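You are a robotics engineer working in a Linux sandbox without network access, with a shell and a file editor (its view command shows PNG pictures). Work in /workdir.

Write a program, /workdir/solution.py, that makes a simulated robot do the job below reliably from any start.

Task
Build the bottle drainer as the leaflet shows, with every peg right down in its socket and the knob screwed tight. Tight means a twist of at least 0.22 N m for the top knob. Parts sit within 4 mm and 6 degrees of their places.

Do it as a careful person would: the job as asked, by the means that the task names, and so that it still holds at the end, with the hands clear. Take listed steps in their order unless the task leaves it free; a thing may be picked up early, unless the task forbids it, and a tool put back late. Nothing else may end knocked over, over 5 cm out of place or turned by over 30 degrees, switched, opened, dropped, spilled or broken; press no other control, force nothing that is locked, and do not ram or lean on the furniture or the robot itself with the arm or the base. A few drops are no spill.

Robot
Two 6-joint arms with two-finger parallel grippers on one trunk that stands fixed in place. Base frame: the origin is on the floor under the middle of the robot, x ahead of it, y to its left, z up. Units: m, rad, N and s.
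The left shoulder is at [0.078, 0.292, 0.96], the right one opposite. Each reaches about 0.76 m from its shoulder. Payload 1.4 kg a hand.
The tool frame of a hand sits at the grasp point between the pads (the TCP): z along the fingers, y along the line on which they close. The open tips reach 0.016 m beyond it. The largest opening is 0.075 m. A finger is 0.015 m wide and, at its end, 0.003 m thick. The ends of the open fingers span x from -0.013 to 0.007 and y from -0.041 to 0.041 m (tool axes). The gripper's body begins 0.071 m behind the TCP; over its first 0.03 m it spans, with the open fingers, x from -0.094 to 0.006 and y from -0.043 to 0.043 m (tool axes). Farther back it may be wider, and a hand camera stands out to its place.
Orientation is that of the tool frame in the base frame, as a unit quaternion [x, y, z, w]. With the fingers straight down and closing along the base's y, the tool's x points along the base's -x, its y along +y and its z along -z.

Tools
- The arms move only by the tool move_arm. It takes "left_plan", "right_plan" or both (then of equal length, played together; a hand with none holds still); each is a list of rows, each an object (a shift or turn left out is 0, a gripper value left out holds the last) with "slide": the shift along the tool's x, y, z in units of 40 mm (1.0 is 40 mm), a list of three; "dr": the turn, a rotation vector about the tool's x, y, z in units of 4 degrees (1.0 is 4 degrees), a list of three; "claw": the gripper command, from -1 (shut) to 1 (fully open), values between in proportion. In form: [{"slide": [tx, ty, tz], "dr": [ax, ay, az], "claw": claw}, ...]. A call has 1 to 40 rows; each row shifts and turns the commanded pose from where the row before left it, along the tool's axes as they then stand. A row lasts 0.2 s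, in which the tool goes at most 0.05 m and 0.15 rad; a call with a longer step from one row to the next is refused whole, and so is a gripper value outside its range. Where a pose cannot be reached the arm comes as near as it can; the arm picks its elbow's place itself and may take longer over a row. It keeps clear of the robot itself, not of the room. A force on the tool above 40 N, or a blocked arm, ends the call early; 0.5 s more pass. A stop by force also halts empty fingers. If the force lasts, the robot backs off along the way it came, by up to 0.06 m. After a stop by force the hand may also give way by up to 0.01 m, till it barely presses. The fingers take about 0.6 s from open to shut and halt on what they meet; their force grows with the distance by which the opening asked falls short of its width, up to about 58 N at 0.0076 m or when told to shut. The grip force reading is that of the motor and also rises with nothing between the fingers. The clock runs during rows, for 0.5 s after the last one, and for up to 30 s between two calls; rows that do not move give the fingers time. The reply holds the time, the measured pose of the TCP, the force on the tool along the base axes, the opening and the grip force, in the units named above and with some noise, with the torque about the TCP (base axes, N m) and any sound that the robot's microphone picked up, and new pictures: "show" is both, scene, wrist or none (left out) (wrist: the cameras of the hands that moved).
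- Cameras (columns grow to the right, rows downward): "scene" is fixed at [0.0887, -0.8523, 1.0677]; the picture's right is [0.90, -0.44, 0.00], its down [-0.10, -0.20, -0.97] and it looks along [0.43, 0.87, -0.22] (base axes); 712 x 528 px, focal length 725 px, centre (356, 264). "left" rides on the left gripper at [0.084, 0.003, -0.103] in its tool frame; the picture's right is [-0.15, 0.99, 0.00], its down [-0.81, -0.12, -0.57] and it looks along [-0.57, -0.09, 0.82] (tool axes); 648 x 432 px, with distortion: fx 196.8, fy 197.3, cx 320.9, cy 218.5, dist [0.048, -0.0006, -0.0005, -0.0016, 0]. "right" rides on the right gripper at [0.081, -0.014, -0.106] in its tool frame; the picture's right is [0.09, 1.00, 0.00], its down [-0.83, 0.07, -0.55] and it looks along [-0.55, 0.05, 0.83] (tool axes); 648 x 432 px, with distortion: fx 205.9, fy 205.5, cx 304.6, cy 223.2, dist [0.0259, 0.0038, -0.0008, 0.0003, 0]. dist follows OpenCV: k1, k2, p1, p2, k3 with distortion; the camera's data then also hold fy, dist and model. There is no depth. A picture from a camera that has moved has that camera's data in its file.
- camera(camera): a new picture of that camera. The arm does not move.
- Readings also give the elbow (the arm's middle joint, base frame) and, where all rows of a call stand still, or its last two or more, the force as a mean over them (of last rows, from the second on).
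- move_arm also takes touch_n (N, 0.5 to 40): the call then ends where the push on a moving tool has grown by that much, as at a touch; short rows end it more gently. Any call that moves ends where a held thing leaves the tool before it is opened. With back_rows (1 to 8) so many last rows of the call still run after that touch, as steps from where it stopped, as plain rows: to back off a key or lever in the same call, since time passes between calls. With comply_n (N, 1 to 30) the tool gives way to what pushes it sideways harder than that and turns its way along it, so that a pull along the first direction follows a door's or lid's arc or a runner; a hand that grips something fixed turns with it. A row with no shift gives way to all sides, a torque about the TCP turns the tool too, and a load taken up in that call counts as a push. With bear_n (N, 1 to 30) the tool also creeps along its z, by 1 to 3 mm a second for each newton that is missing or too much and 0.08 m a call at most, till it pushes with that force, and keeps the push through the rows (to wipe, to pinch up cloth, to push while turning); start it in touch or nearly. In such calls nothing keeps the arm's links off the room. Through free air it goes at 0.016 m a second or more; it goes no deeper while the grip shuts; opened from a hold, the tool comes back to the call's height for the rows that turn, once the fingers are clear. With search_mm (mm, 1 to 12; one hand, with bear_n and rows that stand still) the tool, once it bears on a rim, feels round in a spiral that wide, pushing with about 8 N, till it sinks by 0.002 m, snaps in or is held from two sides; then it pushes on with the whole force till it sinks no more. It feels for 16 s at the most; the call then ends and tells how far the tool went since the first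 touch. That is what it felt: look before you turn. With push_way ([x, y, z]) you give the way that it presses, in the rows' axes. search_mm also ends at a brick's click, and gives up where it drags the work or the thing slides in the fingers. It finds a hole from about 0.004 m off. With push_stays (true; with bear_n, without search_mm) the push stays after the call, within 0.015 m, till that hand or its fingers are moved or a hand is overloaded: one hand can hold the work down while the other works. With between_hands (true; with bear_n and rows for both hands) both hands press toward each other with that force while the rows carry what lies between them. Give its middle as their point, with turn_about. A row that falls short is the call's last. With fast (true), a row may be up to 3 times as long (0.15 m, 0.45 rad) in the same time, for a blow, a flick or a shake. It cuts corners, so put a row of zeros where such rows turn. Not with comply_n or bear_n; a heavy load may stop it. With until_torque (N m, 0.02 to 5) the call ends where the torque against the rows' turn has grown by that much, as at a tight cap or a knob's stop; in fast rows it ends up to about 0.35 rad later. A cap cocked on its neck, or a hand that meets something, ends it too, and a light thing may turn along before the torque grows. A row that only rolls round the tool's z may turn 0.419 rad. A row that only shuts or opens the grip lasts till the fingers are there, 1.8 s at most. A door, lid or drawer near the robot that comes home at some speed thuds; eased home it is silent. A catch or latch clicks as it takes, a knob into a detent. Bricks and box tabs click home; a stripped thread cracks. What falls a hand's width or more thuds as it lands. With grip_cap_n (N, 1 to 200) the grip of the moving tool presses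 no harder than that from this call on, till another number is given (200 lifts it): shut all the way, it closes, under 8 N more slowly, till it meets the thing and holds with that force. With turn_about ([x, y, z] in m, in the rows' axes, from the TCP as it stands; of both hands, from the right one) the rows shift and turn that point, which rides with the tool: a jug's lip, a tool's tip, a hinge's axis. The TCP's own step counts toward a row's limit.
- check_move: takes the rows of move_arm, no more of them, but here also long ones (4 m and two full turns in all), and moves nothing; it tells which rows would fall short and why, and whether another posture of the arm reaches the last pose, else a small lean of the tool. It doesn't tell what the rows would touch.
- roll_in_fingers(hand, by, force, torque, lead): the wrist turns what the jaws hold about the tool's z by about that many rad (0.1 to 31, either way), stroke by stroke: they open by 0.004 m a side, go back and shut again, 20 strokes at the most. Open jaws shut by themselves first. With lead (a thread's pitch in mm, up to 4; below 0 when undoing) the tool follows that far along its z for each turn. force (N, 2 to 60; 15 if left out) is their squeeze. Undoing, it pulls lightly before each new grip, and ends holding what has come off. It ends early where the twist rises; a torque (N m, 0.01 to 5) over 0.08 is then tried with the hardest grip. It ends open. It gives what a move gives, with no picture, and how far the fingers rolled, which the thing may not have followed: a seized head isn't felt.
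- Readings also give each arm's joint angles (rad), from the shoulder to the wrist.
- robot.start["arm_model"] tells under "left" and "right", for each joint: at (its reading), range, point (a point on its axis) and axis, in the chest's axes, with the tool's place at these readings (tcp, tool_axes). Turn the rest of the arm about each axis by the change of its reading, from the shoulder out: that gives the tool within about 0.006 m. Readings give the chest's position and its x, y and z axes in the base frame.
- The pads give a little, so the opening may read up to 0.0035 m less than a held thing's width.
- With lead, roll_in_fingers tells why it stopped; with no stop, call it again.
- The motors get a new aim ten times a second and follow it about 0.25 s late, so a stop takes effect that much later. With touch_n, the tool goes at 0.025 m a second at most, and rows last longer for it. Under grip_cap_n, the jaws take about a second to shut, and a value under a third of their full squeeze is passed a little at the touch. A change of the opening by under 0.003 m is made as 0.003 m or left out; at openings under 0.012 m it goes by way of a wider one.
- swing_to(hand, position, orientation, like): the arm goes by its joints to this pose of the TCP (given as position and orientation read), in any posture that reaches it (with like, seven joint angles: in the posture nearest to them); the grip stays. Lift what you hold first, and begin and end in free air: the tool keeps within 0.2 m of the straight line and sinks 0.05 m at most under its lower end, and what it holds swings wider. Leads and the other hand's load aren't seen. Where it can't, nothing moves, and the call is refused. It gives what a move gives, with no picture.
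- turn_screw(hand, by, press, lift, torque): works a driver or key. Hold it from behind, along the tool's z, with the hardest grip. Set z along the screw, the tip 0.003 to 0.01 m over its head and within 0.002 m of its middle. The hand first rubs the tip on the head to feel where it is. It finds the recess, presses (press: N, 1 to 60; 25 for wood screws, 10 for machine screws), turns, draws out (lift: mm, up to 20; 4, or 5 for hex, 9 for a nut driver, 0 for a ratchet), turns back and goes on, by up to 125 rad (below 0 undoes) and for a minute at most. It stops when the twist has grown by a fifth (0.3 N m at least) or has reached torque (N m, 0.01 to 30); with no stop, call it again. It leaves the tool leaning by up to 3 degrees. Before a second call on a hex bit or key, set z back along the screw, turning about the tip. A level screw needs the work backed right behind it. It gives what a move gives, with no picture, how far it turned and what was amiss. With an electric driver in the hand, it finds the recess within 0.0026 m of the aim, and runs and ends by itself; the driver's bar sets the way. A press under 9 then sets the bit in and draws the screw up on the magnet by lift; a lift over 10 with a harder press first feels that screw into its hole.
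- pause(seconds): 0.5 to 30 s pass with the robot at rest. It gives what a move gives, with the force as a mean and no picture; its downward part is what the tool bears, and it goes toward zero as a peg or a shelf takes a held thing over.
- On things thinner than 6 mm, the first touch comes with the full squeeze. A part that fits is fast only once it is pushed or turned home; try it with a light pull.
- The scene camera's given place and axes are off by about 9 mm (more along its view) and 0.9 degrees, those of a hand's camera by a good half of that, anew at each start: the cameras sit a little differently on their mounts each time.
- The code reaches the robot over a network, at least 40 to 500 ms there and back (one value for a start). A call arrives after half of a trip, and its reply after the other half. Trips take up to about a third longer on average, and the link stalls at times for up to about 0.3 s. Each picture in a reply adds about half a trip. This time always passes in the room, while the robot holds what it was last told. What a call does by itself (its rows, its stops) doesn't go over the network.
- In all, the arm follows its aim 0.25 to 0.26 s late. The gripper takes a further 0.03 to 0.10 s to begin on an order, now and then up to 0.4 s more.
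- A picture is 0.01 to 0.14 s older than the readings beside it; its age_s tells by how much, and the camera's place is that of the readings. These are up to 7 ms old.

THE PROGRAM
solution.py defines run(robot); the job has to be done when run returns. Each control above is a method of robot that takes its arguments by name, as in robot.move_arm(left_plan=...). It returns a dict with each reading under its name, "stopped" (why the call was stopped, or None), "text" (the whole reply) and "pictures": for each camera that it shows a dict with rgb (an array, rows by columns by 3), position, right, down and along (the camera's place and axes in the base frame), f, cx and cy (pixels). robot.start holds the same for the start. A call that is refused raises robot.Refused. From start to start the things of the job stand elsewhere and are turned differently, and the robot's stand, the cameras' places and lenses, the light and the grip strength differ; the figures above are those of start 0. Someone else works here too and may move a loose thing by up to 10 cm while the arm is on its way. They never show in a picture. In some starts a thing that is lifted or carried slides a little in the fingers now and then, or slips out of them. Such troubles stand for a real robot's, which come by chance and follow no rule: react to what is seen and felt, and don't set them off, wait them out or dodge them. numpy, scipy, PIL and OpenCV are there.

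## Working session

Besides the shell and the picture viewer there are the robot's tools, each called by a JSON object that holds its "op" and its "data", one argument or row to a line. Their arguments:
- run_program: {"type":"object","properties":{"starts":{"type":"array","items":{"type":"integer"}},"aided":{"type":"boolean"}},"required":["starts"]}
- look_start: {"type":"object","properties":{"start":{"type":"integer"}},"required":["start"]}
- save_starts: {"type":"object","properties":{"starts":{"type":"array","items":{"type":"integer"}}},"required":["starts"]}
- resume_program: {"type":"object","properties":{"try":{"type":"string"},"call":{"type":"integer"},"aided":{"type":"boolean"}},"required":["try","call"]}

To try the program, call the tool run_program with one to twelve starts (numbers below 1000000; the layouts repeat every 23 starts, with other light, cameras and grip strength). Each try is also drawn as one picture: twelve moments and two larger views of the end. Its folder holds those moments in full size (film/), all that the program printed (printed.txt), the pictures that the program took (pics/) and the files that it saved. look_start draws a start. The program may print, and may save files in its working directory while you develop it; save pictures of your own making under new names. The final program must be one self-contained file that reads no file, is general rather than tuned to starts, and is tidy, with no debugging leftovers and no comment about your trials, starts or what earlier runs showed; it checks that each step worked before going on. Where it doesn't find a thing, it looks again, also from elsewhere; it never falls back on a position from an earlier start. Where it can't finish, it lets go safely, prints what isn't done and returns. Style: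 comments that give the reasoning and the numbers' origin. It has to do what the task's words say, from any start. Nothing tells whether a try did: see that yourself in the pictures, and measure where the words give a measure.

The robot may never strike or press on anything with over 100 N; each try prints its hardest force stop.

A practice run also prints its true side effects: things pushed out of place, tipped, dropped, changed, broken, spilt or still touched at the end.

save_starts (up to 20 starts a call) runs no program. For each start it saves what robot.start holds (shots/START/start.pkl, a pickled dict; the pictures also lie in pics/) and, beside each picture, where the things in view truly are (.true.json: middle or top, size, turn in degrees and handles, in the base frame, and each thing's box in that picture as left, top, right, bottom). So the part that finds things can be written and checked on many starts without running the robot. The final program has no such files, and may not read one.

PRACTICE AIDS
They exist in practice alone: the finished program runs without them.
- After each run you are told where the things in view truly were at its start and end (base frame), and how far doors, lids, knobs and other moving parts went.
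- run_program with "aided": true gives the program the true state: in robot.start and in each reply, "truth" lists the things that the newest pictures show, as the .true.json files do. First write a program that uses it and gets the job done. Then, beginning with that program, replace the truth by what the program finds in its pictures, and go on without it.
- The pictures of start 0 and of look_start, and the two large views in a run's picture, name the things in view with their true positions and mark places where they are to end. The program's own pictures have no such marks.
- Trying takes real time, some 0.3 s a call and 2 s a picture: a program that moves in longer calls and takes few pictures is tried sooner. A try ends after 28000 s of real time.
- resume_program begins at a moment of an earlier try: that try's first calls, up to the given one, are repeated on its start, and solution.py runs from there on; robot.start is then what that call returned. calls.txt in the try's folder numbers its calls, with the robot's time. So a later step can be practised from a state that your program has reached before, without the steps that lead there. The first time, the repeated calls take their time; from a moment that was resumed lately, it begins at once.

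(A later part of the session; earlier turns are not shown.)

```bash
cd /workdir; cat src/70_arm.py src/75_space.py src/80_job.py
```

```text
# ---------------------------------------------------------------- driving an arm

class Trouble(Exception):
    """A step went otherwise than planned."""


class NoWay(Trouble):
    """A move was not begun, since there is no room or reach for it."""


def wrench(force, point, torque=(0, 0, 0)):
    """A force through a point, and a torque, as force and moment about the base's origin."""
    return np.r_[force, np.cross(point, force) + torque]


class Arm:
    """Leads a hand through true postures, making up for its errors, friction and softness.

    Each motor is a spring between its aim and its angle. So the aim has to lead by the friction,
    and by the give under any force that the hand is to exert; what it leads by beyond that tells
    the force that the hand meets.
    """

    # How far a moving motor trails its aim (rad), how much that grows for each N m of the arm's
    # weight, and how it scatters: all from the readings after many free moves.
    FRICTION = np.array([4.3, 3.7, 9.4, 10.2, 8.4, 6.5]) * 1e-3
    BEARING = np.array([0, 0.3, 0, 0, 0, 0])
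    SCATTER = np.array([1.1, 1.6, 1.8, 2.3, 1.2, 1.2]) * 1e-3
    # The commanded pose (m, rad) jitters from call to call, and slowly drifts from the sum of the rows.
    JITTER, DRIFT = np.repeat([[0.45, 1.9], [0.15, 0.25]], 3, axis=1) * 1e-3
    ROW = 0.044, 0.14       # m and rad: a little under what move_arm allows in a row

    def __init__(self, robot, belief, name, side):
        self.robot, self.name, self.side, self.hand = robot, name, side, Hand(belief, side)
        # What the aim has to make up for: friction, drift, the share of the arm's own weight that
        # each motor leaves unbalanced, and the weight in the hand.
        self.trim = Belief()
        self.friction = self.trim.add(0.15 * self.FRICTION, self.FRICTION)
        self.drift, self.balance, self.weight = map(self.trim.add, (3 * self.DRIFT, [0.018] * 6, [0]))
        self.aim, self.give, self.opening = self.motors(robot.start), np.zeros(6), OPEN
        self.read(robot.start)
        self.camera = Camera(self.hand, robot.start['pictures'][name])
        self.way_out = None     # the pose to which the hand can safely back off from a tight place

    def motors(self, reply):
        """The motors' angles; they come rounded to 0.1 degree, and the TCP's reading refines them."""
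        q = np.delete(reply[f'{self.name}_joint angles'], 2)
        F = frames(self.side, q)
        J = jacobian(self.side, F)[:3]
        return q + J.T @ np.linalg.solve(J @ J.T + 0.02 * np.eye(3), reply[f'{self.name}_position'] - F[6][:3, 3])

    def leads(self, q):
        """How far each motor trails its aim in a posture, for each unit of each part of the trim."""
        F = frames(self.side, q)
        J, torques = jacobian(self.side, F), weight_torques(self.side, F)
        return np.c_[np.diag(1 + self.BEARING * np.abs(torques)), damped_inverse(J),
                     np.diag(torques / STIFFNESS), J[2] / STIFFNESS]

    def read(self, reply):
        motors = self.motors(reply)
        self.trim.loosen(self.drift, np.diag(self.DRIFT))
        give = self.give + self.leads(motors)[:, self.weight] @ self.trim.x[self.weight]
        self.hand.moved(motors, np.tanh((self.aim - motors) / 0.002), STIFFNESS * give)
        self.hand.gap = max(0.0, reply[f'{self.name}_finger_gap'])
        self.force, self.torque = (np.array(reply[f'{self.name}_ft_{k}']) for k in ('force', 'torque'))

    def bear(self, weight):
        """Takes up a load of about this weight, or none."""
        self.trim.forget(self.weight)
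        self.trim.x[self.weight] = weight
        self.trim.loosen(self.weight, 0.3 * weight * np.eye(1))

    def relax(self):
        """Sets the aim to where the arm is; after a stop this also makes the aim known again."""
        self.aim, self.give = np.clip(self.hand.motors, LOW + 0.01, HIGH - 0.01), np.zeros(6)
        self.trim.forget(self.drift)
        self.trim.loosen(self.drift, np.diag(3 * self.DRIFT))
        T = fk(self.side, self.aim)
        try:
            self.read(self.robot.swing_to(hand=self.name, position=T[:3, 3].tolist(),
                                          orientation=Rotation.from_matrix(T[:3, :3]).as_quat().tolist(),
                                          like=np.insert(self.aim, 2, 0).tolist()))
        except self.robot.Refused as why:
            print(f'The {self.name} arm could not be set to its reading: {why}')

    def aims(self, path, wrenches):
        """The aims that take the hand through these postures while it exerts these wrenches."""
        at, ways, x = self.hand.q, None, self.trim.x
        for q, load in zip(path, np.broadcast_to(wrenches, (len(path), 6))):
            leads = self.leads(q)
            friction, weight = (leads[:, k] @ x[k] for k in (self.friction, self.weight))
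            drift = leads @ x - friction - weight
            if ways is None:
                ways = np.clip((self.aim - self.hand.motors - self.give - drift - weight) / friction, -1, 1)
            # A joint that hardly has to move keeps the lead that it has.
            at, ways = q, np.sign(q - at) + (ways - np.sign(q - at)) * np.exp(-np.abs(q - at) / 0.0015)
            self.give = load @ screws(self.side, frames(self.side, q)) / STIFFNESS
            ahead = ways * friction + weight + self.give
            sag = self.hand.flex(self.hand.motors_for(q, 1), STIFFNESS * (weight + self.give))
            motors = self.hand.motors_for(q - sag + Hand.PLAY * np.tanh(ahead / 0.002))
            yield np.clip(motors + ahead + drift, LOW - [0, 0, 0.1, 0, 0, 0] + 0.008, HIGH - 0.008)

    def rows(self, start, end):
        """The rows of move_arm from one aim to the next."""
        for n in itertools.count(1):
            T = fk(self.side, np.linspace(start, end, n + 1))
            steps = [(D[:3, 3], rotvec(D)) for D in inv(T[:-1]) @ T[1:]]
            if np.all(norm(np.array(steps)) < self.ROW):
                return [{'slide': (p / 0.04).tolist(), 'dr': (r / (4 * DEG)).tolist()} for p, r in steps]

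    def play(self, path, wrenches=np.zeros(6), opening=None, free=False):
        """Runs through true postures. A move in free air also shows how great the friction is now."""
        rows, motors = [], self.hand.motors
        for aim in self.aims(path, wrenches):
            rows += self.rows(self.aim, aim)
            self.aim = aim
        rows.append({'slide': [0, 0, 0]})
        if opening is not None:
            self.opening, rows[0]['claw'] = opening, float(2 * opening / OPEN - 1)
        for first in range(0, len(rows), 40):
            try:
                reply = self.robot.move_arm(**{f'{self.name}_plan': rows[first:first + 40]})
                self.read(reply)
                why = reply['stopped'] or 'out of reach' in reply['text'] and 'out of reach'
            except self.robot.Refused as refusal:
                why = f'refused: {refusal}'
            if why:
                self.relax()
                raise Trouble(f'the {self.name} arm stopped short ({why})')
        if free:
            moved = self.hand.motors - motors if len(path) < 4 else path[-1] - path[-4]
            self.learn(np.sign(moved) * (np.abs(moved) > 0.002) * (np.abs(self.hand.motors - motors) > 0.002))

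    def learn(self, ways):
        """Updates the trim after a free move that ended going these ways; a joint at rest tells little."""
        leads = self.leads(self.hand.motors)
        resting = (ways == 0) * 0.65 * (leads[:, self.friction] @ self.FRICTION)
        jitter = leads[:, self.drift] * self.JITTER
        leads[:, self.friction] *= ways
        log(3, 'LAG', self.side, *self.hand.motors.round(3), *ways, *((self.aim - self.hand.motors) * 1e3).round(1), self.hand.gap, *(leads @ self.trim.x * 1e3).round(1), *(self.trim.x[6:18] * 1e3).round(1), self.trim.x[-1].round(2))
        self.trim.measure(leads, self.aim - self.hand.motors,
                          np.diag(self.SCATTER ** 2 + resting ** 2) + jitter @ jitter.T)

    def follow(self, poses, **how):
        path = self.hand.solve(poses)
        if self.hand.leeway(path).min() < -0.03:
            raise NoWay(f"the way is beyond the {self.name} arm's reach")
        self.play(path, **how)

    def slide(self, T, step=6 * MM, **how):
        """Goes straight to a pose, about this far in each row."""
        start = self.hand.pose()
        move, spin = T[:3, 3] - start[:3, 3], rotvec(T @ inv(start))
        n = int(np.ceil((norm(move) + 0.1 * norm(spin)) / step + 1e-6))
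        self.follow(np.array([pose(rot(k * spin) @ start[:3, :3], start[:3, 3] + k * move)
                              for k in np.arange(1, n + 1) / n]), **how)

    def jaws(self, opening):
        """Opens or shuts the fingers. Any push is ended first, or the sprung arm would leap."""
        if self.give.any():
            self.play([self.hand.q] * 3)
        self.play([self.hand.q] * 3, opening=opening)

    def view(self):
        return View(self.robot.camera(camera=self.name)['pictures'][self.name], self.camera)


# ---------------------------------------------------------------- planning moves

DOWN = turn(np.pi * EY)     # the hand pointing straight down, with its camera toward the robot


def slant(bearing, pitch):
    """The hand turned to a bearing, with its fingers raised forward from straight down by pitch."""
    return hinge(2, bearing) @ hinge(1, -np.asarray(pitch)) @ DOWN


class Space:
    """The room that one arm has, with its fingers so far open and with what it holds."""

    MARGIN = 18 * MM        # on the way from one place to another
    LEEWAY = 0.05           # rad kept from the joints' limits

    def __init__(self, scene, arm, opening=None, ignore=(), alone=False):
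        self.hand = arm.hand
        things = [t for t in scene.known() if t not in ignore]
        other = next(c for c in scene.cameras if c is not arm.camera)
        limbs = [Limb(other.hand, k, s) for k, s in [*LINKS.items(), (6, other.shape), (6, other.hand.shape)]]
        self.solids = merge([BODY, *(limb.shape.placed(limb.pose(), 15 * MM) for limb in limbs if not alone),
                             *(t.shape.placed(t.pose()) for t in things if t.base is not arm.hand)])
        gap = max(arm.hand.gap, arm.opening) if opening is None else opening
        held = [carry(inv(arm.hand.pose()) @ t.pose(), t.shape.balls) for t in things if t.base is arm.hand]
        self.balls = np.vstack([hand_shape(int(round(gap / MM))).balls, arm.camera.shape.balls, *held])
        # Until the table has been surveyed, the arm stays above the height of the post.
        self.floor = scene.table.height + (0 if scene.surveyed else 0.245)

    def spheres(self, q):
        F = frames(self.hand.side, q)
        return np.concatenate([carry(F[6], self.balls), *(carry(F[k], s.balls) for k, s in LINKS.items())], axis=-2)

    def clearance(self, q):
        B = self.spheres(q)
        return np.minimum(gaps(B, self.solids, 0.03), B[..., 2] - B[..., 3] - self.floor).min(-1)

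    def cost(self, poses, least=0.0):
        """Rates rows of poses that belong together: the nearer a limit or a thing the worse, inf if barred."""
        q = self.hand.solve(poses)
        ok, cost = leeway(q).min(-1) > 0, np.full(q.shape[:-2], np.inf)
        if ok.any():
            q = q[ok]
            room, clear, stretched = self.hand.leeway(q).min(-1), self.clearance(q).min(-1), stretch(q).max(-1)
            twisted = norm(q[:, 0, 4:] - [np.pi / 2, 0]) ** 2
            cramped = np.exp(-np.maximum(clear, 0) / 0.006)
            cost[ok] = np.where((room > self.LEEWAY) & (clear > least),
                                0.25 * twisted + 2 * np.exp(-room / 0.1) + 3 * stretched + 10 * stretched ** 2
                                + 3 * cramped + 6 * cramped ** 4, np.inf)
        return cost

    def route(self, goal):
        """Postures along a clear way to a posture: the shortest through a net of raised stopovers."""
        start = self.hand.q
        ends = np.array([start, goal])
        at_ends = self.clearance(ends)
        # Beyond the work stand the leaflet, bottles and a wall: no stopover lies farther out than need be.
        farthest = max(0.56, norm(self.spheres(ends)[..., :2] - shoulder(self.hand.side)[:2]).max() + 0.02)

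        def between(a, b, step):
            return np.linspace(a, b, 2 + int(norm((b - a) * LEVER) / step))[1:]

        def clear(q):
            # Near either end there is only as much room as that end leaves.
            need = (at_ends - 2 * MM + 8 * margin * norm((q[:, None] - ends) * LEVER)).min(1)
            return self.clearance(q) > np.minimum(need, margin)

        for count, scatter, margin in ((0, 0, self.MARGIN), (60, 0.12, self.MARGIN), (200, 0.35, self.MARGIN),
                                       (200, 0.2, self.MARGIN / 3)):
            stops = start + np.clip(DICE.uniform(-0.2, 1.2, (count, 1)), 0, 1) * (goal - start)
            stops += DICE.uniform(0, 3 * scatter, (count, 2)) @ [[0, -1, 0, 0.5, 0, 0], [0, -0.3, -1, 0.8, 0, 0]]
            stops += DICE.normal(0, scatter, (count, 6)) * [0.6, 0.3, 0.3, 1, 1, 1]
            # Some more lie all round both ends, to lead out of tight places.
            near = np.tile(fk(self.hand.side, ends), (count // 5, 1, 1))
            near[:, :3, 3] += 0.05 * unit(DICE.normal(0.7 * EZ, 1, (len(near), 3)))
            stops = np.vstack([stops, self.hand.solve(near)])
            stops = stops[self.hand.leeway(stops) > self.LEEWAY]
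            out = norm(self.spheres(stops)[..., :2] - shoulder(self.hand.side)[:2]).max(1, initial=0)
            nodes = np.vstack([ends, stops[clear(stops) & (out < farthest)]])
            length, passed = norm((nodes[:, None] - nodes) * LEVER) + 0.03, set()
            for _ in range(150):
                total, towards = dijkstra(length, indices=1, return_predecessors=True)
                if np.isinf(total[0]):
                    break
                legs = [(0, towards[0])]
                while legs[-1][1] != 1:
                    legs.append((legs[-1][1], towards[legs[-1][1]]))
                for a, b in legs:
                    if (a, b) not in passed and not clear(between(nodes[a], nodes[b], 0.01)).all():
                        length[a, b] = length[b, a] = np.inf
                        break
                    passed.add((a, b))
                else:
                    path = np.vstack([start, *(between(nodes[a], nodes[b], 0.035) for a, b in legs)])
                    return np.vstack([path[1:-1], path[-1] + 0.3 * (path[-2] - path[-1]), goal])
        raise NoWay('there is no clear way for the arm')

    def viewpoint(self, camera, point, distance, pitch, aside=0.0):
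        """A posture from which the camera sees a point, as near to the view asked for as can be."""
        to_point = point - shoulder(self.hand.side)
        turned, tilted, farther, skewed = np.array(list(itertools.product(
            np.arange(-60, 61, 20) * DEG, np.arange(-30, 46, 15) * DEG, (1, 1.25, 1.6, 2.1), (-0.5, 0, 0.5)))).T
        T = slant(np.arctan2(to_point[1], to_point[0]) + aside + turned, pitch + tilted)
        # The part of the picture that the fingers leave free lies a little off the tool's z.
        sight = distance * farther[:, None] * unit([-0.22, 0, 0.97] + skewed[:, None] * EY)
        T[:, :3, 3] = point - (T[:, :3, :3] @ (camera.mount[:3, 3] + sight)[..., None])[..., 0]
        cost = self.cost(T[:, None], self.MARGIN) + 2 * turned ** 2 + 3 * tilted ** 2 + 3 * np.log(farther) + skewed ** 2
        planes, bounds = self.solids
        for k in np.argsort(cost)[:np.isfinite(cost).sum()]:
            eye = apply(T[k], camera.mount[:3, 3])
            short = (point - eye) * (1 - 0.06 / norm(point - eye))
            if not hidden(short[None], (planes @ shift(eye), bounds - [*eye, 0]))[0]:
                return self.hand.solve(T[k])
        raise NoWay('there is no place to look from')


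# ---------------------------------------------------------------- looking about

class Crew:
    """Both arms and what their cameras have shown."""

    # Views that together cover an arm's half of the table: x, y, the hand's pitch and its turn aside.
    SURVEY = (0.42, 0.42, 10, 0), (0.62, 0.46, 20, -30), (0.68, 0.2, 50, 25), (0.6, 0.04, 20, 0), (0.42, 0.12, 15, -25)

    def __init__(self, robot):
        self.scene = Scene()
        self.table, self.dish = self.scene.table, self.scene.dish
        self.arms = [Arm(robot, self.scene.belief, name, side) for name, side in (('left', -1), ('right', 1))]
        self.scene.cameras = [arm.camera for arm in self.arms]

    def other(self, arm):
        return self.arms[arm is self.arms[0]]

    def nearest(self, point):
        return sorted(self.arms, key=lambda arm: norm(point - shoulder(arm.side)))

    @staticmethod
    def rest(arm):
        """The posture in which an arm waits: drawn in, high, and turned away from the work."""
        return arm.hand.solve(shift((0.27, -0.47 * arm.side, 1.03)) @ slant(-0.7 * arm.side, 25 * DEG))

    def parked(self, arm):
        return norm((self.rest(arm) - arm.hand.q) * LEVER) < 0.04

    def park(self, arm):
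        if not self.parked(arm):
            arm.play(Space(self.scene, arm).route(self.rest(arm)), free=True)

    def go(self, arm, q, opening=None):
        space = Space(self.scene, arm, None if opening is None else max(opening, arm.opening))
        arm.play(space.route(q), opening=opening, free=True)

    @staticmethod
    def back_off(arm):
        """Leaves a tight place by the way noted for it, as far as the arm reaches."""
        goal, arm.way_out = arm.way_out, None
        for short in () if goal is None else (0, 0.2, 0.4, 0.6, 0.8):
            with contextlib.suppress(NoWay):
                return arm.slide(shift(short * (arm.hand.pose() - goal)[:3, 3]) @ goal, free=True)

    def look(self, arm, view=None):
        view = view or arm.view()
        T0 = arm.hand.pose()  # dev
        self.scene.update(view)
        trace(self, arm, view, T0)
        return view

    def look_at(self, arm, point, distance, pitch, aside=0.0):
        self.park(self.other(arm))
        self.go(arm, Space(self.scene, arm).viewpoint(arm.camera, np.array(point), distance, pitch, aside))
        return self.look(arm)

    def wake(self):
        """Lifts both hands above the post's height."""
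        for arm in self.arms:
            arm.relax()
            x, y, z = arm.hand.pose()[:3, 3]
            bearing = arm.side * arm.hand.q[0]
            up = arm.hand.solve(shift((x, y, max(z, 1.02))) @ slant(bearing, np.arange(10, 70, 10) * DEG))
            arm.play(np.linspace(arm.hand.q, up[np.argmax(arm.hand.leeway(up) > 0.1)], 7), opening=OPEN)

    def survey(self):
        """Looks over the whole table from above. This also measures the errors of arms and cameras."""
        taken = []
        for arm in self.arms:
            self.park(self.other(arm))
            for x, y, pitch, aside in self.SURVEY:
                point, space = np.array([x, -arm.side * y, self.table.height]), Space(self.scene, arm)
                self.go(arm, space.viewpoint(arm.camera, point, 0.36, pitch * DEG, arm.side * aside * DEG))
                taken.append((arm.view(), [(a.hand.motors, a.hand.drive) for a in self.arms]))
        self.study(taken)

    def study(self, taken):
        """Finds the things in the survey's pictures.

        A picture that is fitted from a poor guess can mislead the next ones. So they are gone through
        in several orders, each time twice, and the result that agrees best with all of them is kept.
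        """
        def go_through(pictures):
            for view, postures in pictures:
                for arm, posture in zip(self.arms, postures):
                    arm.hand.moved(*posture)
                scene.update(view)
            return sum(hits - 0.35 * seen for view, _ in pictures for hits, seen, _ in view.report.values())

        scene, trials = self.scene, []
        for camera in scene.cameras:
            camera.calibrate([view for view, _ in taken if view.camera is camera])
        blank, prior = scene.save(), scene.belief.P.copy()
        for first in FIRSTS:
            scene.restore(blank)
            for _ in range(2):
                scene.belief.P = prior.copy()
                for thing in scene.standing():
                    thing.parent = None
                go_through(taken[first:] + taken[:first])
            trials.append((go_through(taken), scene.save()))
        log(1, '   study', [round(t[0]) for t in trials])
        DBG['trials'] = trials  # dev
        scene.restore(max(trials, key=lambda trial: trial[0])[1])

    def seek(self, things):
        """Looks for any one of these things: where it was last, then over the whole table from three angles."""
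        last = [(*t.pose()[:2, 3], 25, aside) for t in things[:1] if t.parent for aside in (0, 40)]
        table = [(x, side * y, pitch + raised, turned - side * aside) for raised, turned in ((0, 0), (15, 45), (15, -45))
                 for side in (1, -1) for x, y, pitch, aside in self.SURVEY]
        for x, y, pitch, aside in last + table:
            if any(self.scene.located(t) for t in things):
                return
            point = np.array([x, y, self.table.height])
            self.look_at(self.nearest(point)[0], point, 0.3, pitch * DEG, aside * DEG)
        raise Trouble(f"the {things[0].name} can't be found")

    def find_key(self):
        """Finds which way the post's hexagon faces, from its edges in a close view."""
        for thing in [self.dish, *self.scene.racks]:
            self.seek([thing])
        self.scene.surveyed = True
        point = apply(self.dish.pose(), 0.13 * EZ)
        view = self.look_at(self.nearest(point)[0], point, 0.14, 45 * DEG)
        if not self.scene.shows(view, self.dish):
            raise Trouble('the dish is not where it was')
        self.dish.shape = KEYED_DISH
        self.scene.likeliest(view, self.dish, np.arange(0, 60, 10) * DEG, lambda yaw: self.dish.face(yaw, 10 * DEG), 0)
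```

```bash
cd /workdir; cat src/85_handle.py
```

```text
# ---------------------------------------------------------------- taking and fitting parts

WAYS = np.arange(30, 390, 15) * DEG     # the ways round a part; every fourth has the pads on a hexagon's flats

# How each part is taken: the height of the grasp point, its width there, its weight in N, and the
# least, best and greatest pitch of the hand against its axis. A pitched hand lets the post pass
# the gripper's body and gives the camera a view from the side.
Grip = collections.namedtuple('Grip', 'height width weight pitches')
GRIPS = {'peg': Grip(99 * MM, 13 * MM, 0.15, (10, 20, 70)),
         'spacer': Grip(45 * MM, 32 * MM, 0.3, (30, 45, 65)),
         'knob': Grip(24 * MM, 33.4 * MM, 0.3, (15, 35, 70)),
         'dish': Grip(178 * MM, 16 * MM, 0.0, (25, 40, 70)),
         **{name: Grip(48 * MM, 28 * MM, 1.8, (30, 50, 65)) for name in MOUTHS}}
SLACK = 15 * MM         # how much wider than a part the fingers open
ABOVE = 45 * MM         # from this far above its grasp the hand comes straight down
DOWN_ENOUGH = 2.8 * MM      # 4 mm are allowed, and the pictures tell a part's height to about 1 mm
ASIDE = mm(0, 0, 0, -2, 2)      # by try: later ones probe along the line of sight, where pictures tell least
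LIFTS = np.array([shift(z * EZ) for z in (0, ABOVE / 2, ABOVE)])


class Seat:
    """Where a part belongs: its pose on the parent, and how far above that it first meets the parent."""

    def __init__(self, name, parent, local, entry):
        self.name, self.parent, self.local, self.entry = name, parent, local, entry
        self.period = 4 if name in MOUTHS else 1        # of the ways round, every so many fit
        self.sweep = 5 if name == 'knob' and entry else 0       # and by so many it is then turned in
        self.allowed = DOWN_ENOUGH + entry * (name == 'knob')   # how proud it may be when it is let go
        self.part, self.checked = None, False

    def pose(self, level):
        """The part's pose at this height above where it first meets the parent."""
        return rigid(self.parent.pose() @ self.local @ shift(self.entry * EZ)) @ shift(level * EZ)

    @property
    def depth(self):
        return self.entry * norm(self.parent.pose()[:3, 0])

    def offset(self, thing):
        """Where a part's foot is, seen from where it first meets the parent."""
        return apply(inv(self.pose(0)), thing.pose()[:3, 3])

    def way(self, thing):
        return heading(inv(self.pose(0)) @ thing.pose())

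    def hand(self, thing, level, way=None):
        """The pose of the hand that has its part at this level, turned this way round or as it is."""
        return self.pose(level) @ turn((self.way(thing) if way is None else way) * EZ) @ inv(thing.in_parent())

    def put(self, thing, way, proud):
        """Takes a part to be in this seat; the less deep a peg is, the more it can lean."""
        self.part, self.checked = thing, False
        thing.put(self.parent, self.local @ pose(rot(way * EZ), proud * EZ), np.zeros(6))
        lean = 0.7 + 0.15 * proud / MM * (thing.name == 'peg')
        sigma = spread(0.3, 4 if self.entry else 0.15, lean, 2.5 * (thing.name in MOUTHS))
        thing.belief.loosen(thing.at, adjoint(pose(self.local[:3, :3])) * sigma)

    def receive(self, thing):
        way = self.way(thing)
        self.put(thing, way - wrap(way, 60 * DEG), self.allowed - DOWN_ENOUGH)

    @property
    def proud(self):
        """How far its part is from being right down."""
        return self.offset(self.part)[2] + self.depth

    def push(self, force):
        T = self.pose(0)
        return wrench(-force * T[:3, 2], T[:3, 3])

    def costs(self, space, grips):
        """For each grip (the hand's pose on the part), turned in 24 steps, how hard it is to fit the part."""
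        levels = np.array([self.pose(z) for z in (0, 30 * MM, -min(self.depth, 42 * MM))])
        cost = space.cost(levels @ hinge(2, WAYS - WAYS[0])[:, None] @ grips[:, None, None])
        return np.max([np.roll(cost, k, 1) for k in range(self.sweep + 1)], axis=0)


Option = collections.namedtuple('Option', 'cost arm thing grip seat')


class Fitter(Crew):
    """Takes parts and fits them to their seats."""

    def __init__(self, robot):
        super().__init__(robot)
        self.tries = 0      # how often the held part has been offered to a seat
        self.over = None    # the seat that it last left or was brought to

    def opening(self, name):
        return GRIPS[name].width * self.table.scale + SLACK

    def grips(self, name):
        """The hand's poses on a part, by kind and by way round, and what speaks against each."""
        least, best, most = GRIPS[name].pitches
        # Holding a broad part with only the fingers' ends gains some reach.
        pitch, short = np.array(list(itertools.product(
            range(least, most + 1, 5), mm(0, 9, 14) if GRIPS[name].width > 20 * MM else (0,)))).T[..., None]
        poses = shift(GRIPS[name].height * self.table.scale * EZ) @ slant(WAYS, pitch * DEG)
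        poses[..., 3] -= short[..., None] * poses[..., 2]
        askew = {'dish': (0, np.inf, np.inf, np.inf), **dict.fromkeys(MOUTHS, (0, 0.7, np.inf, 0.7))}.get(name, 0)
        return poses, ((pitch - best) / 30) ** 2 + (short / (10 * MM)) ** 4 + np.resize(askew, len(WAYS))

    def taking(self, arm, thing, ignore=()):
        """How hard each grip is to reach on a thing where it is."""
        grips, against = self.grips(thing.name)
        space = Space(self.scene, arm, self.opening(thing.name), [thing, *ignore], alone=True)
        return against + space.cost(LIFTS @ rigid(thing.pose()) @ grips[:, :, None])

    def options(self, things, seats, ignore=()):
        """For each seat, the easiest way to bring one of these things to it."""
        grips, best = self.grips(things[0].name)[0], {}
        for arm in self.arms:
            taking = np.array([self.taking(arm, thing, ignore) for thing in things])
            space = Space(self.scene, arm, self.opening(things[0].name), [*things, *ignore], alone=True)
            for seat in seats if np.isfinite(taking.min()) else ():
                fitting = seat.costs(space, grips[:, 0]).reshape(len(grips), -1, seat.period).min(1)
                cost = taking + np.tile(fitting, len(WAYS) // seat.period) + 0.3 * self.parked(arm)
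                k, i, j = np.unravel_index(cost.argmin(), cost.shape)
                if seat not in best or cost.min() < best[seat].cost:
                    best[seat] = Option(cost.min(), arm, things[k], grips[i, j], seat)
        return [best.get(seat, Option(np.inf, None, None, None, seat)) for seat in seats]

    def grasp(self, arm, thing, grip, way_in=EZ):
        """Comes down on a thing, guided by the hand's camera, and shuts the fingers on it."""
        def hand_at(lift):
            return shift(lift * way_in) @ rigid(thing.pose()) @ grip

        self.park(self.other(arm))
        self.go(arm, arm.hand.solve(hand_at(ABOVE)), self.opening(thing.name))
        self.confirm(arm, thing, hand_at)
        arm.way_out = arm.hand.pose()
        arm.slide(hand_at(0), free=True)
        self.close_in(arm, thing, hand_at)

    def confirm(self, arm, thing, hand_at):
        planned = hand_at(0)
        view = self.look(arm)
        there = self.scene.located(thing) and self.scene.shows(view, thing, 0.3) is not False
        moved = norm((hand_at(0) - planned)[:3, 3]) > 10 * MM or norm(rotvec(hand_at(0) @ inv(planned))) > 0.2
        if not there and not moved and (thing.lying or thing.parent in self.scene.racks and not thing.parent.lost):
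            thing.fall()
        if moved or not there:
            raise Trouble(f'the {thing.name} is not where it was')

    def close_in(self, arm, thing, hand_at):
        """Shuts the fingers once a picture shows them to stand right."""
        for _ in range(5):
            self.confirm(arm, thing, hand_at)
            log(1, '   at grasp', ((inv(hand_at(0)) @ arm.hand.pose())[:3, 3] * 1e3).round(1))
            if norm((hand_at(0) - arm.hand.pose())[:3, 3]) < 3.5 * MM:
                return self.shut(arm, thing)
            arm.slide(hand_at(12 * MM), free=True)
            arm.slide(hand_at(0), free=True)
        raise Trouble(f'the hand does not settle on the {thing.name}')

    def shut(self, arm, thing):
        arm.jaws(0)
        log(1, '   shut', arm.hand.gap, round(GRIPS[thing.name].width * self.table.scale, 4))
        if not self.holds(arm, thing):
            raise Trouble(f'the fingers missed the {thing.name}')

    def holds(self, arm, thing):
        # The pads give by up to 3.5 mm, and a hub is 4 mm wider over its corners.
        return abs(arm.hand.gap - GRIPS[thing.name].width * self.table.scale) < 5 * MM

    def take(self, arm, thing, grip, way_in=EZ):
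        self.grasp(arm, thing, grip, way_in)
        root = self.scene.root(thing)
        self.tries, self.over = 0, Seat(thing.name, thing.parent, thing.in_parent(), 0)
        thing.pass_to(arm.hand)
        # Shutting fingers bring a part to their middle and set its axis along their pads.
        T, point = thing.local, GRIPS[thing.name].height * self.table.scale * EZ
        R = swing(T[:3, 2], T[:3, 2] * [1, 0, 1]) @ T[:3, :3]
        if thing.name in MOUTHS:
            R = R @ rot(wrap(np.arctan2(R[1, 1], R[1, 0]), 60 * DEG) * EZ)
        thing.local = pose(R, apply(T, point) * [1, 0, 1] - R @ point)
        self.doubt(thing, GRIPPED)
        if root is not thing:
            root.loosen(spread(2, 0, 0, 2))
        arm.bear(GRIPS[thing.name].weight * self.table.scale ** 3)

    def lift(self, arm, thing, height=ABOVE):
        arm.way_out = shift(height * EZ) @ arm.hand.pose()
        self.back_off(arm)
        self.watch(arm, thing)

    def doubt(self, thing, sigma):
        """Allows for a held part having moved between the pads; a hub can also roll from flats to corners."""
        thing.loosen(sigma, pivot=np.zeros(3))
        if thing.name in MOUTHS:
            self.scene.belief.loosen(thing.at, 5 * sigma[3] * np.r_[0, 0, 0, thing.in_parent()[:3, 2]][:, None])

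    def watch(self, arm, thing, over=None):
        """Looks how a part sits in the fingers, and at whatever else is in view."""
        if not self.holds(arm, thing):
            raise Trouble(f'the {thing.name} slipped out of the fingers')
        self.doubt(thing, 0.3 * GRIPPED * [1, 1, 1, 1, 2.5 if thing.name == 'peg' and self.tries < 2 else 1, 1])
        view, was = arm.view(), thing.in_parent()
        if over in (self.scene.green, self.scene.red) and self.tries < 2:
            self.scene.find_tip(view, thing)
        before = self.scene.belief.save()
        self.look(arm, view)
        if thing.name in MOUTHS or self.tries < 2:
            self.scene.second_try(view, before, [thing], lambda: self.doubt(thing, SLID))
        # Only a hub has edges enough for one camera to tell how it has slid.
        change = thing.in_parent() @ inv(was)
        slid = thing.name not in MOUTHS and (norm(change[:3, 3]) > 2.5 * MM or norm(rotvec(change)) > 4 * DEG)
        if self.tries < 2 and (slid or self.scene.shows(view, thing, 0.3) is False):
            thing.put(arm.hand, was, GRIPPED, pivot=np.zeros(3))
            self.tries = 1
            raise Trouble(f'the {thing.name} may have slid in the fingers')

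    def cross_check(self, arm, thing):
        """Shows a held part to the other hand's camera, midway between the arms.

        Its own hand's camera lies in the plane in which it slides and pivots, and so hardly sees how.
        """
        other, was = self.other(arm), thing.in_parent()
        x, z, pitch = np.array(list(itertools.product((0.3, 0.36, 0.42), (0.92, 1.0, 1.08, 1.16), (20, 35, 50)))).T
        poses = slant(arm.side * 50 * DEG, pitch * DEG)
        poses[:, :3, 3] = np.c_[x, 0 * x, z]
        self.park(other)
        cost = Space(self.scene, arm).cost(poses[:, None], 29 * MM) + 3 * z
        self.go(arm, arm.hand.solve(poses[cost.argmin()]))
        self.go(other, Space(self.scene, other).viewpoint(other.camera, thing.middle, 0.22, 25 * DEG))

        def pivoted(angle_):
            thing.put(arm.hand, turn(angle_ * EY) @ was, np.zeros(6))
            self.doubt(thing, SLID)

        self.doubt(thing, SLID)
        fit = self.scene.likeliest(self.look(other), thing, np.arange(-30, 31, 10) * DEG, pivoted, 15)
        log(1, '   crossed', round(fit.score, 2), round(fit.seen.sum()), ((thing.in_parent() @ inv(was))[:3, 3] * 1e3).round(1), (rotvec(thing.in_parent() @ inv(was)) / DEG).round(1))
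        if fit.score < enough(thing):
            thing.put(arm.hand, was, GRIPPED, pivot=np.zeros(3))
        self.look(arm)

    def enter(self, arm, thing, seat):
        """Brings a held part over its seat, lines it up by eye and leads it in.

        The arm comes to rest a millimetre or two off, by chance. So the part goes down in small steps:
        the first ones teach the arm its lag, and each of the last is another chance at a light force.
        """
        def hand_at(level, twist=0.0):
            return seat.hand(thing, level, way + twist) @ shift(aside)

        def sinks(level, twist=0.0):
            arm.slide(hand_at(level, twist), 2.5 * MM)
            log(1, '   in', (seat.offset(thing) * 1e3).round(1), (rotvec(inv(seat.pose(0) @ turn(way * EZ)) @ rigid(thing.pose())) / DEG).round(1), arm.force)
            return seat.offset(thing)[2] < level + 4.5 * MM and norm(seat.offset(thing)[:2]) < 6 * MM

        space = Space(self.scene, arm, self.opening(thing.name), [thing], alone=True)
        cost = seat.costs(space, inv(thing.in_parent())[None])[0, ::seat.period]
        way, aside = WAYS[cost.argmin() * seat.period] - WAYS[0], ASIDE[self.tries % len(ASIDE)] * EX
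        self.over = seat
        self.park(self.other(arm))
        self.go(arm, arm.hand.solve(hand_at(30 * MM)))
        self.watch(arm, thing)
        log(1, '   at 30', (seat.offset(thing) * 1e3).round(1))
        arm.way_out = hand_at(30 * MM)
        arm.slide(hand_at(10 * MM), 4 * MM, free=True)
        self.watch(arm, thing, seat.parent)
        log(1, '   at 10', (seat.offset(thing) * 1e3).round(1))
        for level in mm(7, 4.5, 2.5, 1.5, 1):
            arm.slide(hand_at(level), 2.5 * MM, free=level > 2 * MM)
            log(1, '   near', (seat.offset(thing) * 1e3).round(1))
            if level < 3 * MM and norm(seat.offset(thing)[:2]) < 1.3 * MM + norm(aside):
                break
        if seat.entry > 10 * MM and not [sinks(level) for level in mm(-2.5, -4, -5.5, -8)][-1]:
            self.scene.root(seat.parent).loosen(spread(1, 0, 0, 1))
            raise Trouble(f'the {thing.name} did not go in')
        if thing.name in MOUTHS and seat.entry:
            taper = (HEX_TOP - POST) * self.table.scale
            for twist in (0, 0, 4, -4, 8, -8, 13, -13, 19, -19):
                if sinks(taper - 10 * MM, twist * DEG):
                    return
                sinks(taper + 10 * MM)
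                self.watch(arm, thing)
            raise Trouble(f'the {thing.name} does not pass onto the hexagon')

    def press_home(self, arm, thing, seat):
        """Pushes a peg in, harder and harder, till it is down."""
        # Aiming 3 mm ahead adds up to 8 N; from about 30 N on the peg slides between the pads.
        force, way = 4, seat.way(thing)
        while force < 26:
            before = seat.offset(thing)[2]
            arm.slide(seat.hand(thing, before - 3 * MM, way), MM, wrenches=seat.push(force))
            *aside, level = seat.offset(thing)
            log(1, '   push', force, (seat.offset(thing) * 1e3).round(1), round(seat.depth * 1e3, 1), (arm.force @ seat.pose(0)[:3, :3]).round(1))
            if np.hypot(*aside) > 12 * MM or force < 15 and level < -seat.depth - 8 * MM:
                raise Trouble('the peg has missed its socket')
            if force >= 10 and level < -seat.depth and (level > before - MM or force >= 19):
                return
            force += 3 * (level > before - 5 * MM)

    def lower(self, arm, thing, seat):
        """Leads a part down the post as far as the open hand has room."""
        poses = np.array([seat.hand(thing, -z) for z in np.linspace(min(30 * MM, seat.depth), seat.depth, 50)])
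        q, space = arm.hand.solve(poses), Space(self.scene, arm, self.opening(thing.name), [thing])
        barred = (arm.hand.leeway(q) < 0.03) | ~(space.clearance(np.nan_to_num(q)) > 4 * MM)
        arm.slide(poses[max(0, np.argmax(np.r_[barred, True]) - 1)])
        log(1, '   lowered', (seat.offset(thing) * 1e3).round(1), round(seat.depth * 1e3, 1), arm.force)

    def release(self, arm, thing, seat):
        """Lets a part go in its seat, looks how it has settled, and draws the hand off it."""
        arm.way_out = shift(max(ABOVE, -20 * MM - seat.offset(thing)[2]) * seat.pose(0)[:3, 2]) @ arm.hand.pose()
        arm.bear(0)
        seat.receive(thing)
        arm.jaws(self.opening(thing.name))
        self.scene.root(thing).loosen(spread(1.5, 0, 0, 1.5))
        view = self.look(arm)
        compare(self)
        seat.checked = not seat.entry or self.gauge(view, seat) < seat.allowed
        self.back_off(arm)

    def gauge(self, view, seat):
        """How far a view shows a part to be from right down; inf if it isn't there, NaN if the view can't tell."""
        thing, before = seat.part, self.scene.save()
        way = seat.way(thing)
        # A peg's sides fit at any depth, and only its end tells, so each depth is tried.
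        for deepest in sorted({SOCKET, max(SOCKET, seat.entry)}):
            fit = self.scene.likeliest(view, thing, np.arange(0, deepest, 5 * MM), lambda z: seat.put(thing, way, z), 8)
            doubt = np.sqrt(np.trace(self.scene.belief.P[thing.at, thing.at][:3, :3]))
            log(1, '   proud', round(seat.proud * 1e3, 1), round(fit.score, 2), round(fit.seen.sum()), round(doubt * 1e3, 1))
            if fit.score > (0.47 if thing.name == 'peg' else 0.33) and doubt < 1.5 * MM:
                return seat.proud
        self.scene.restore(before)
        # Where there is no such part, chance gives up to a quarter of its edges.
        return np.inf if fit.seen.sum() > 15 and fit.score < 0.3 else np.nan
```

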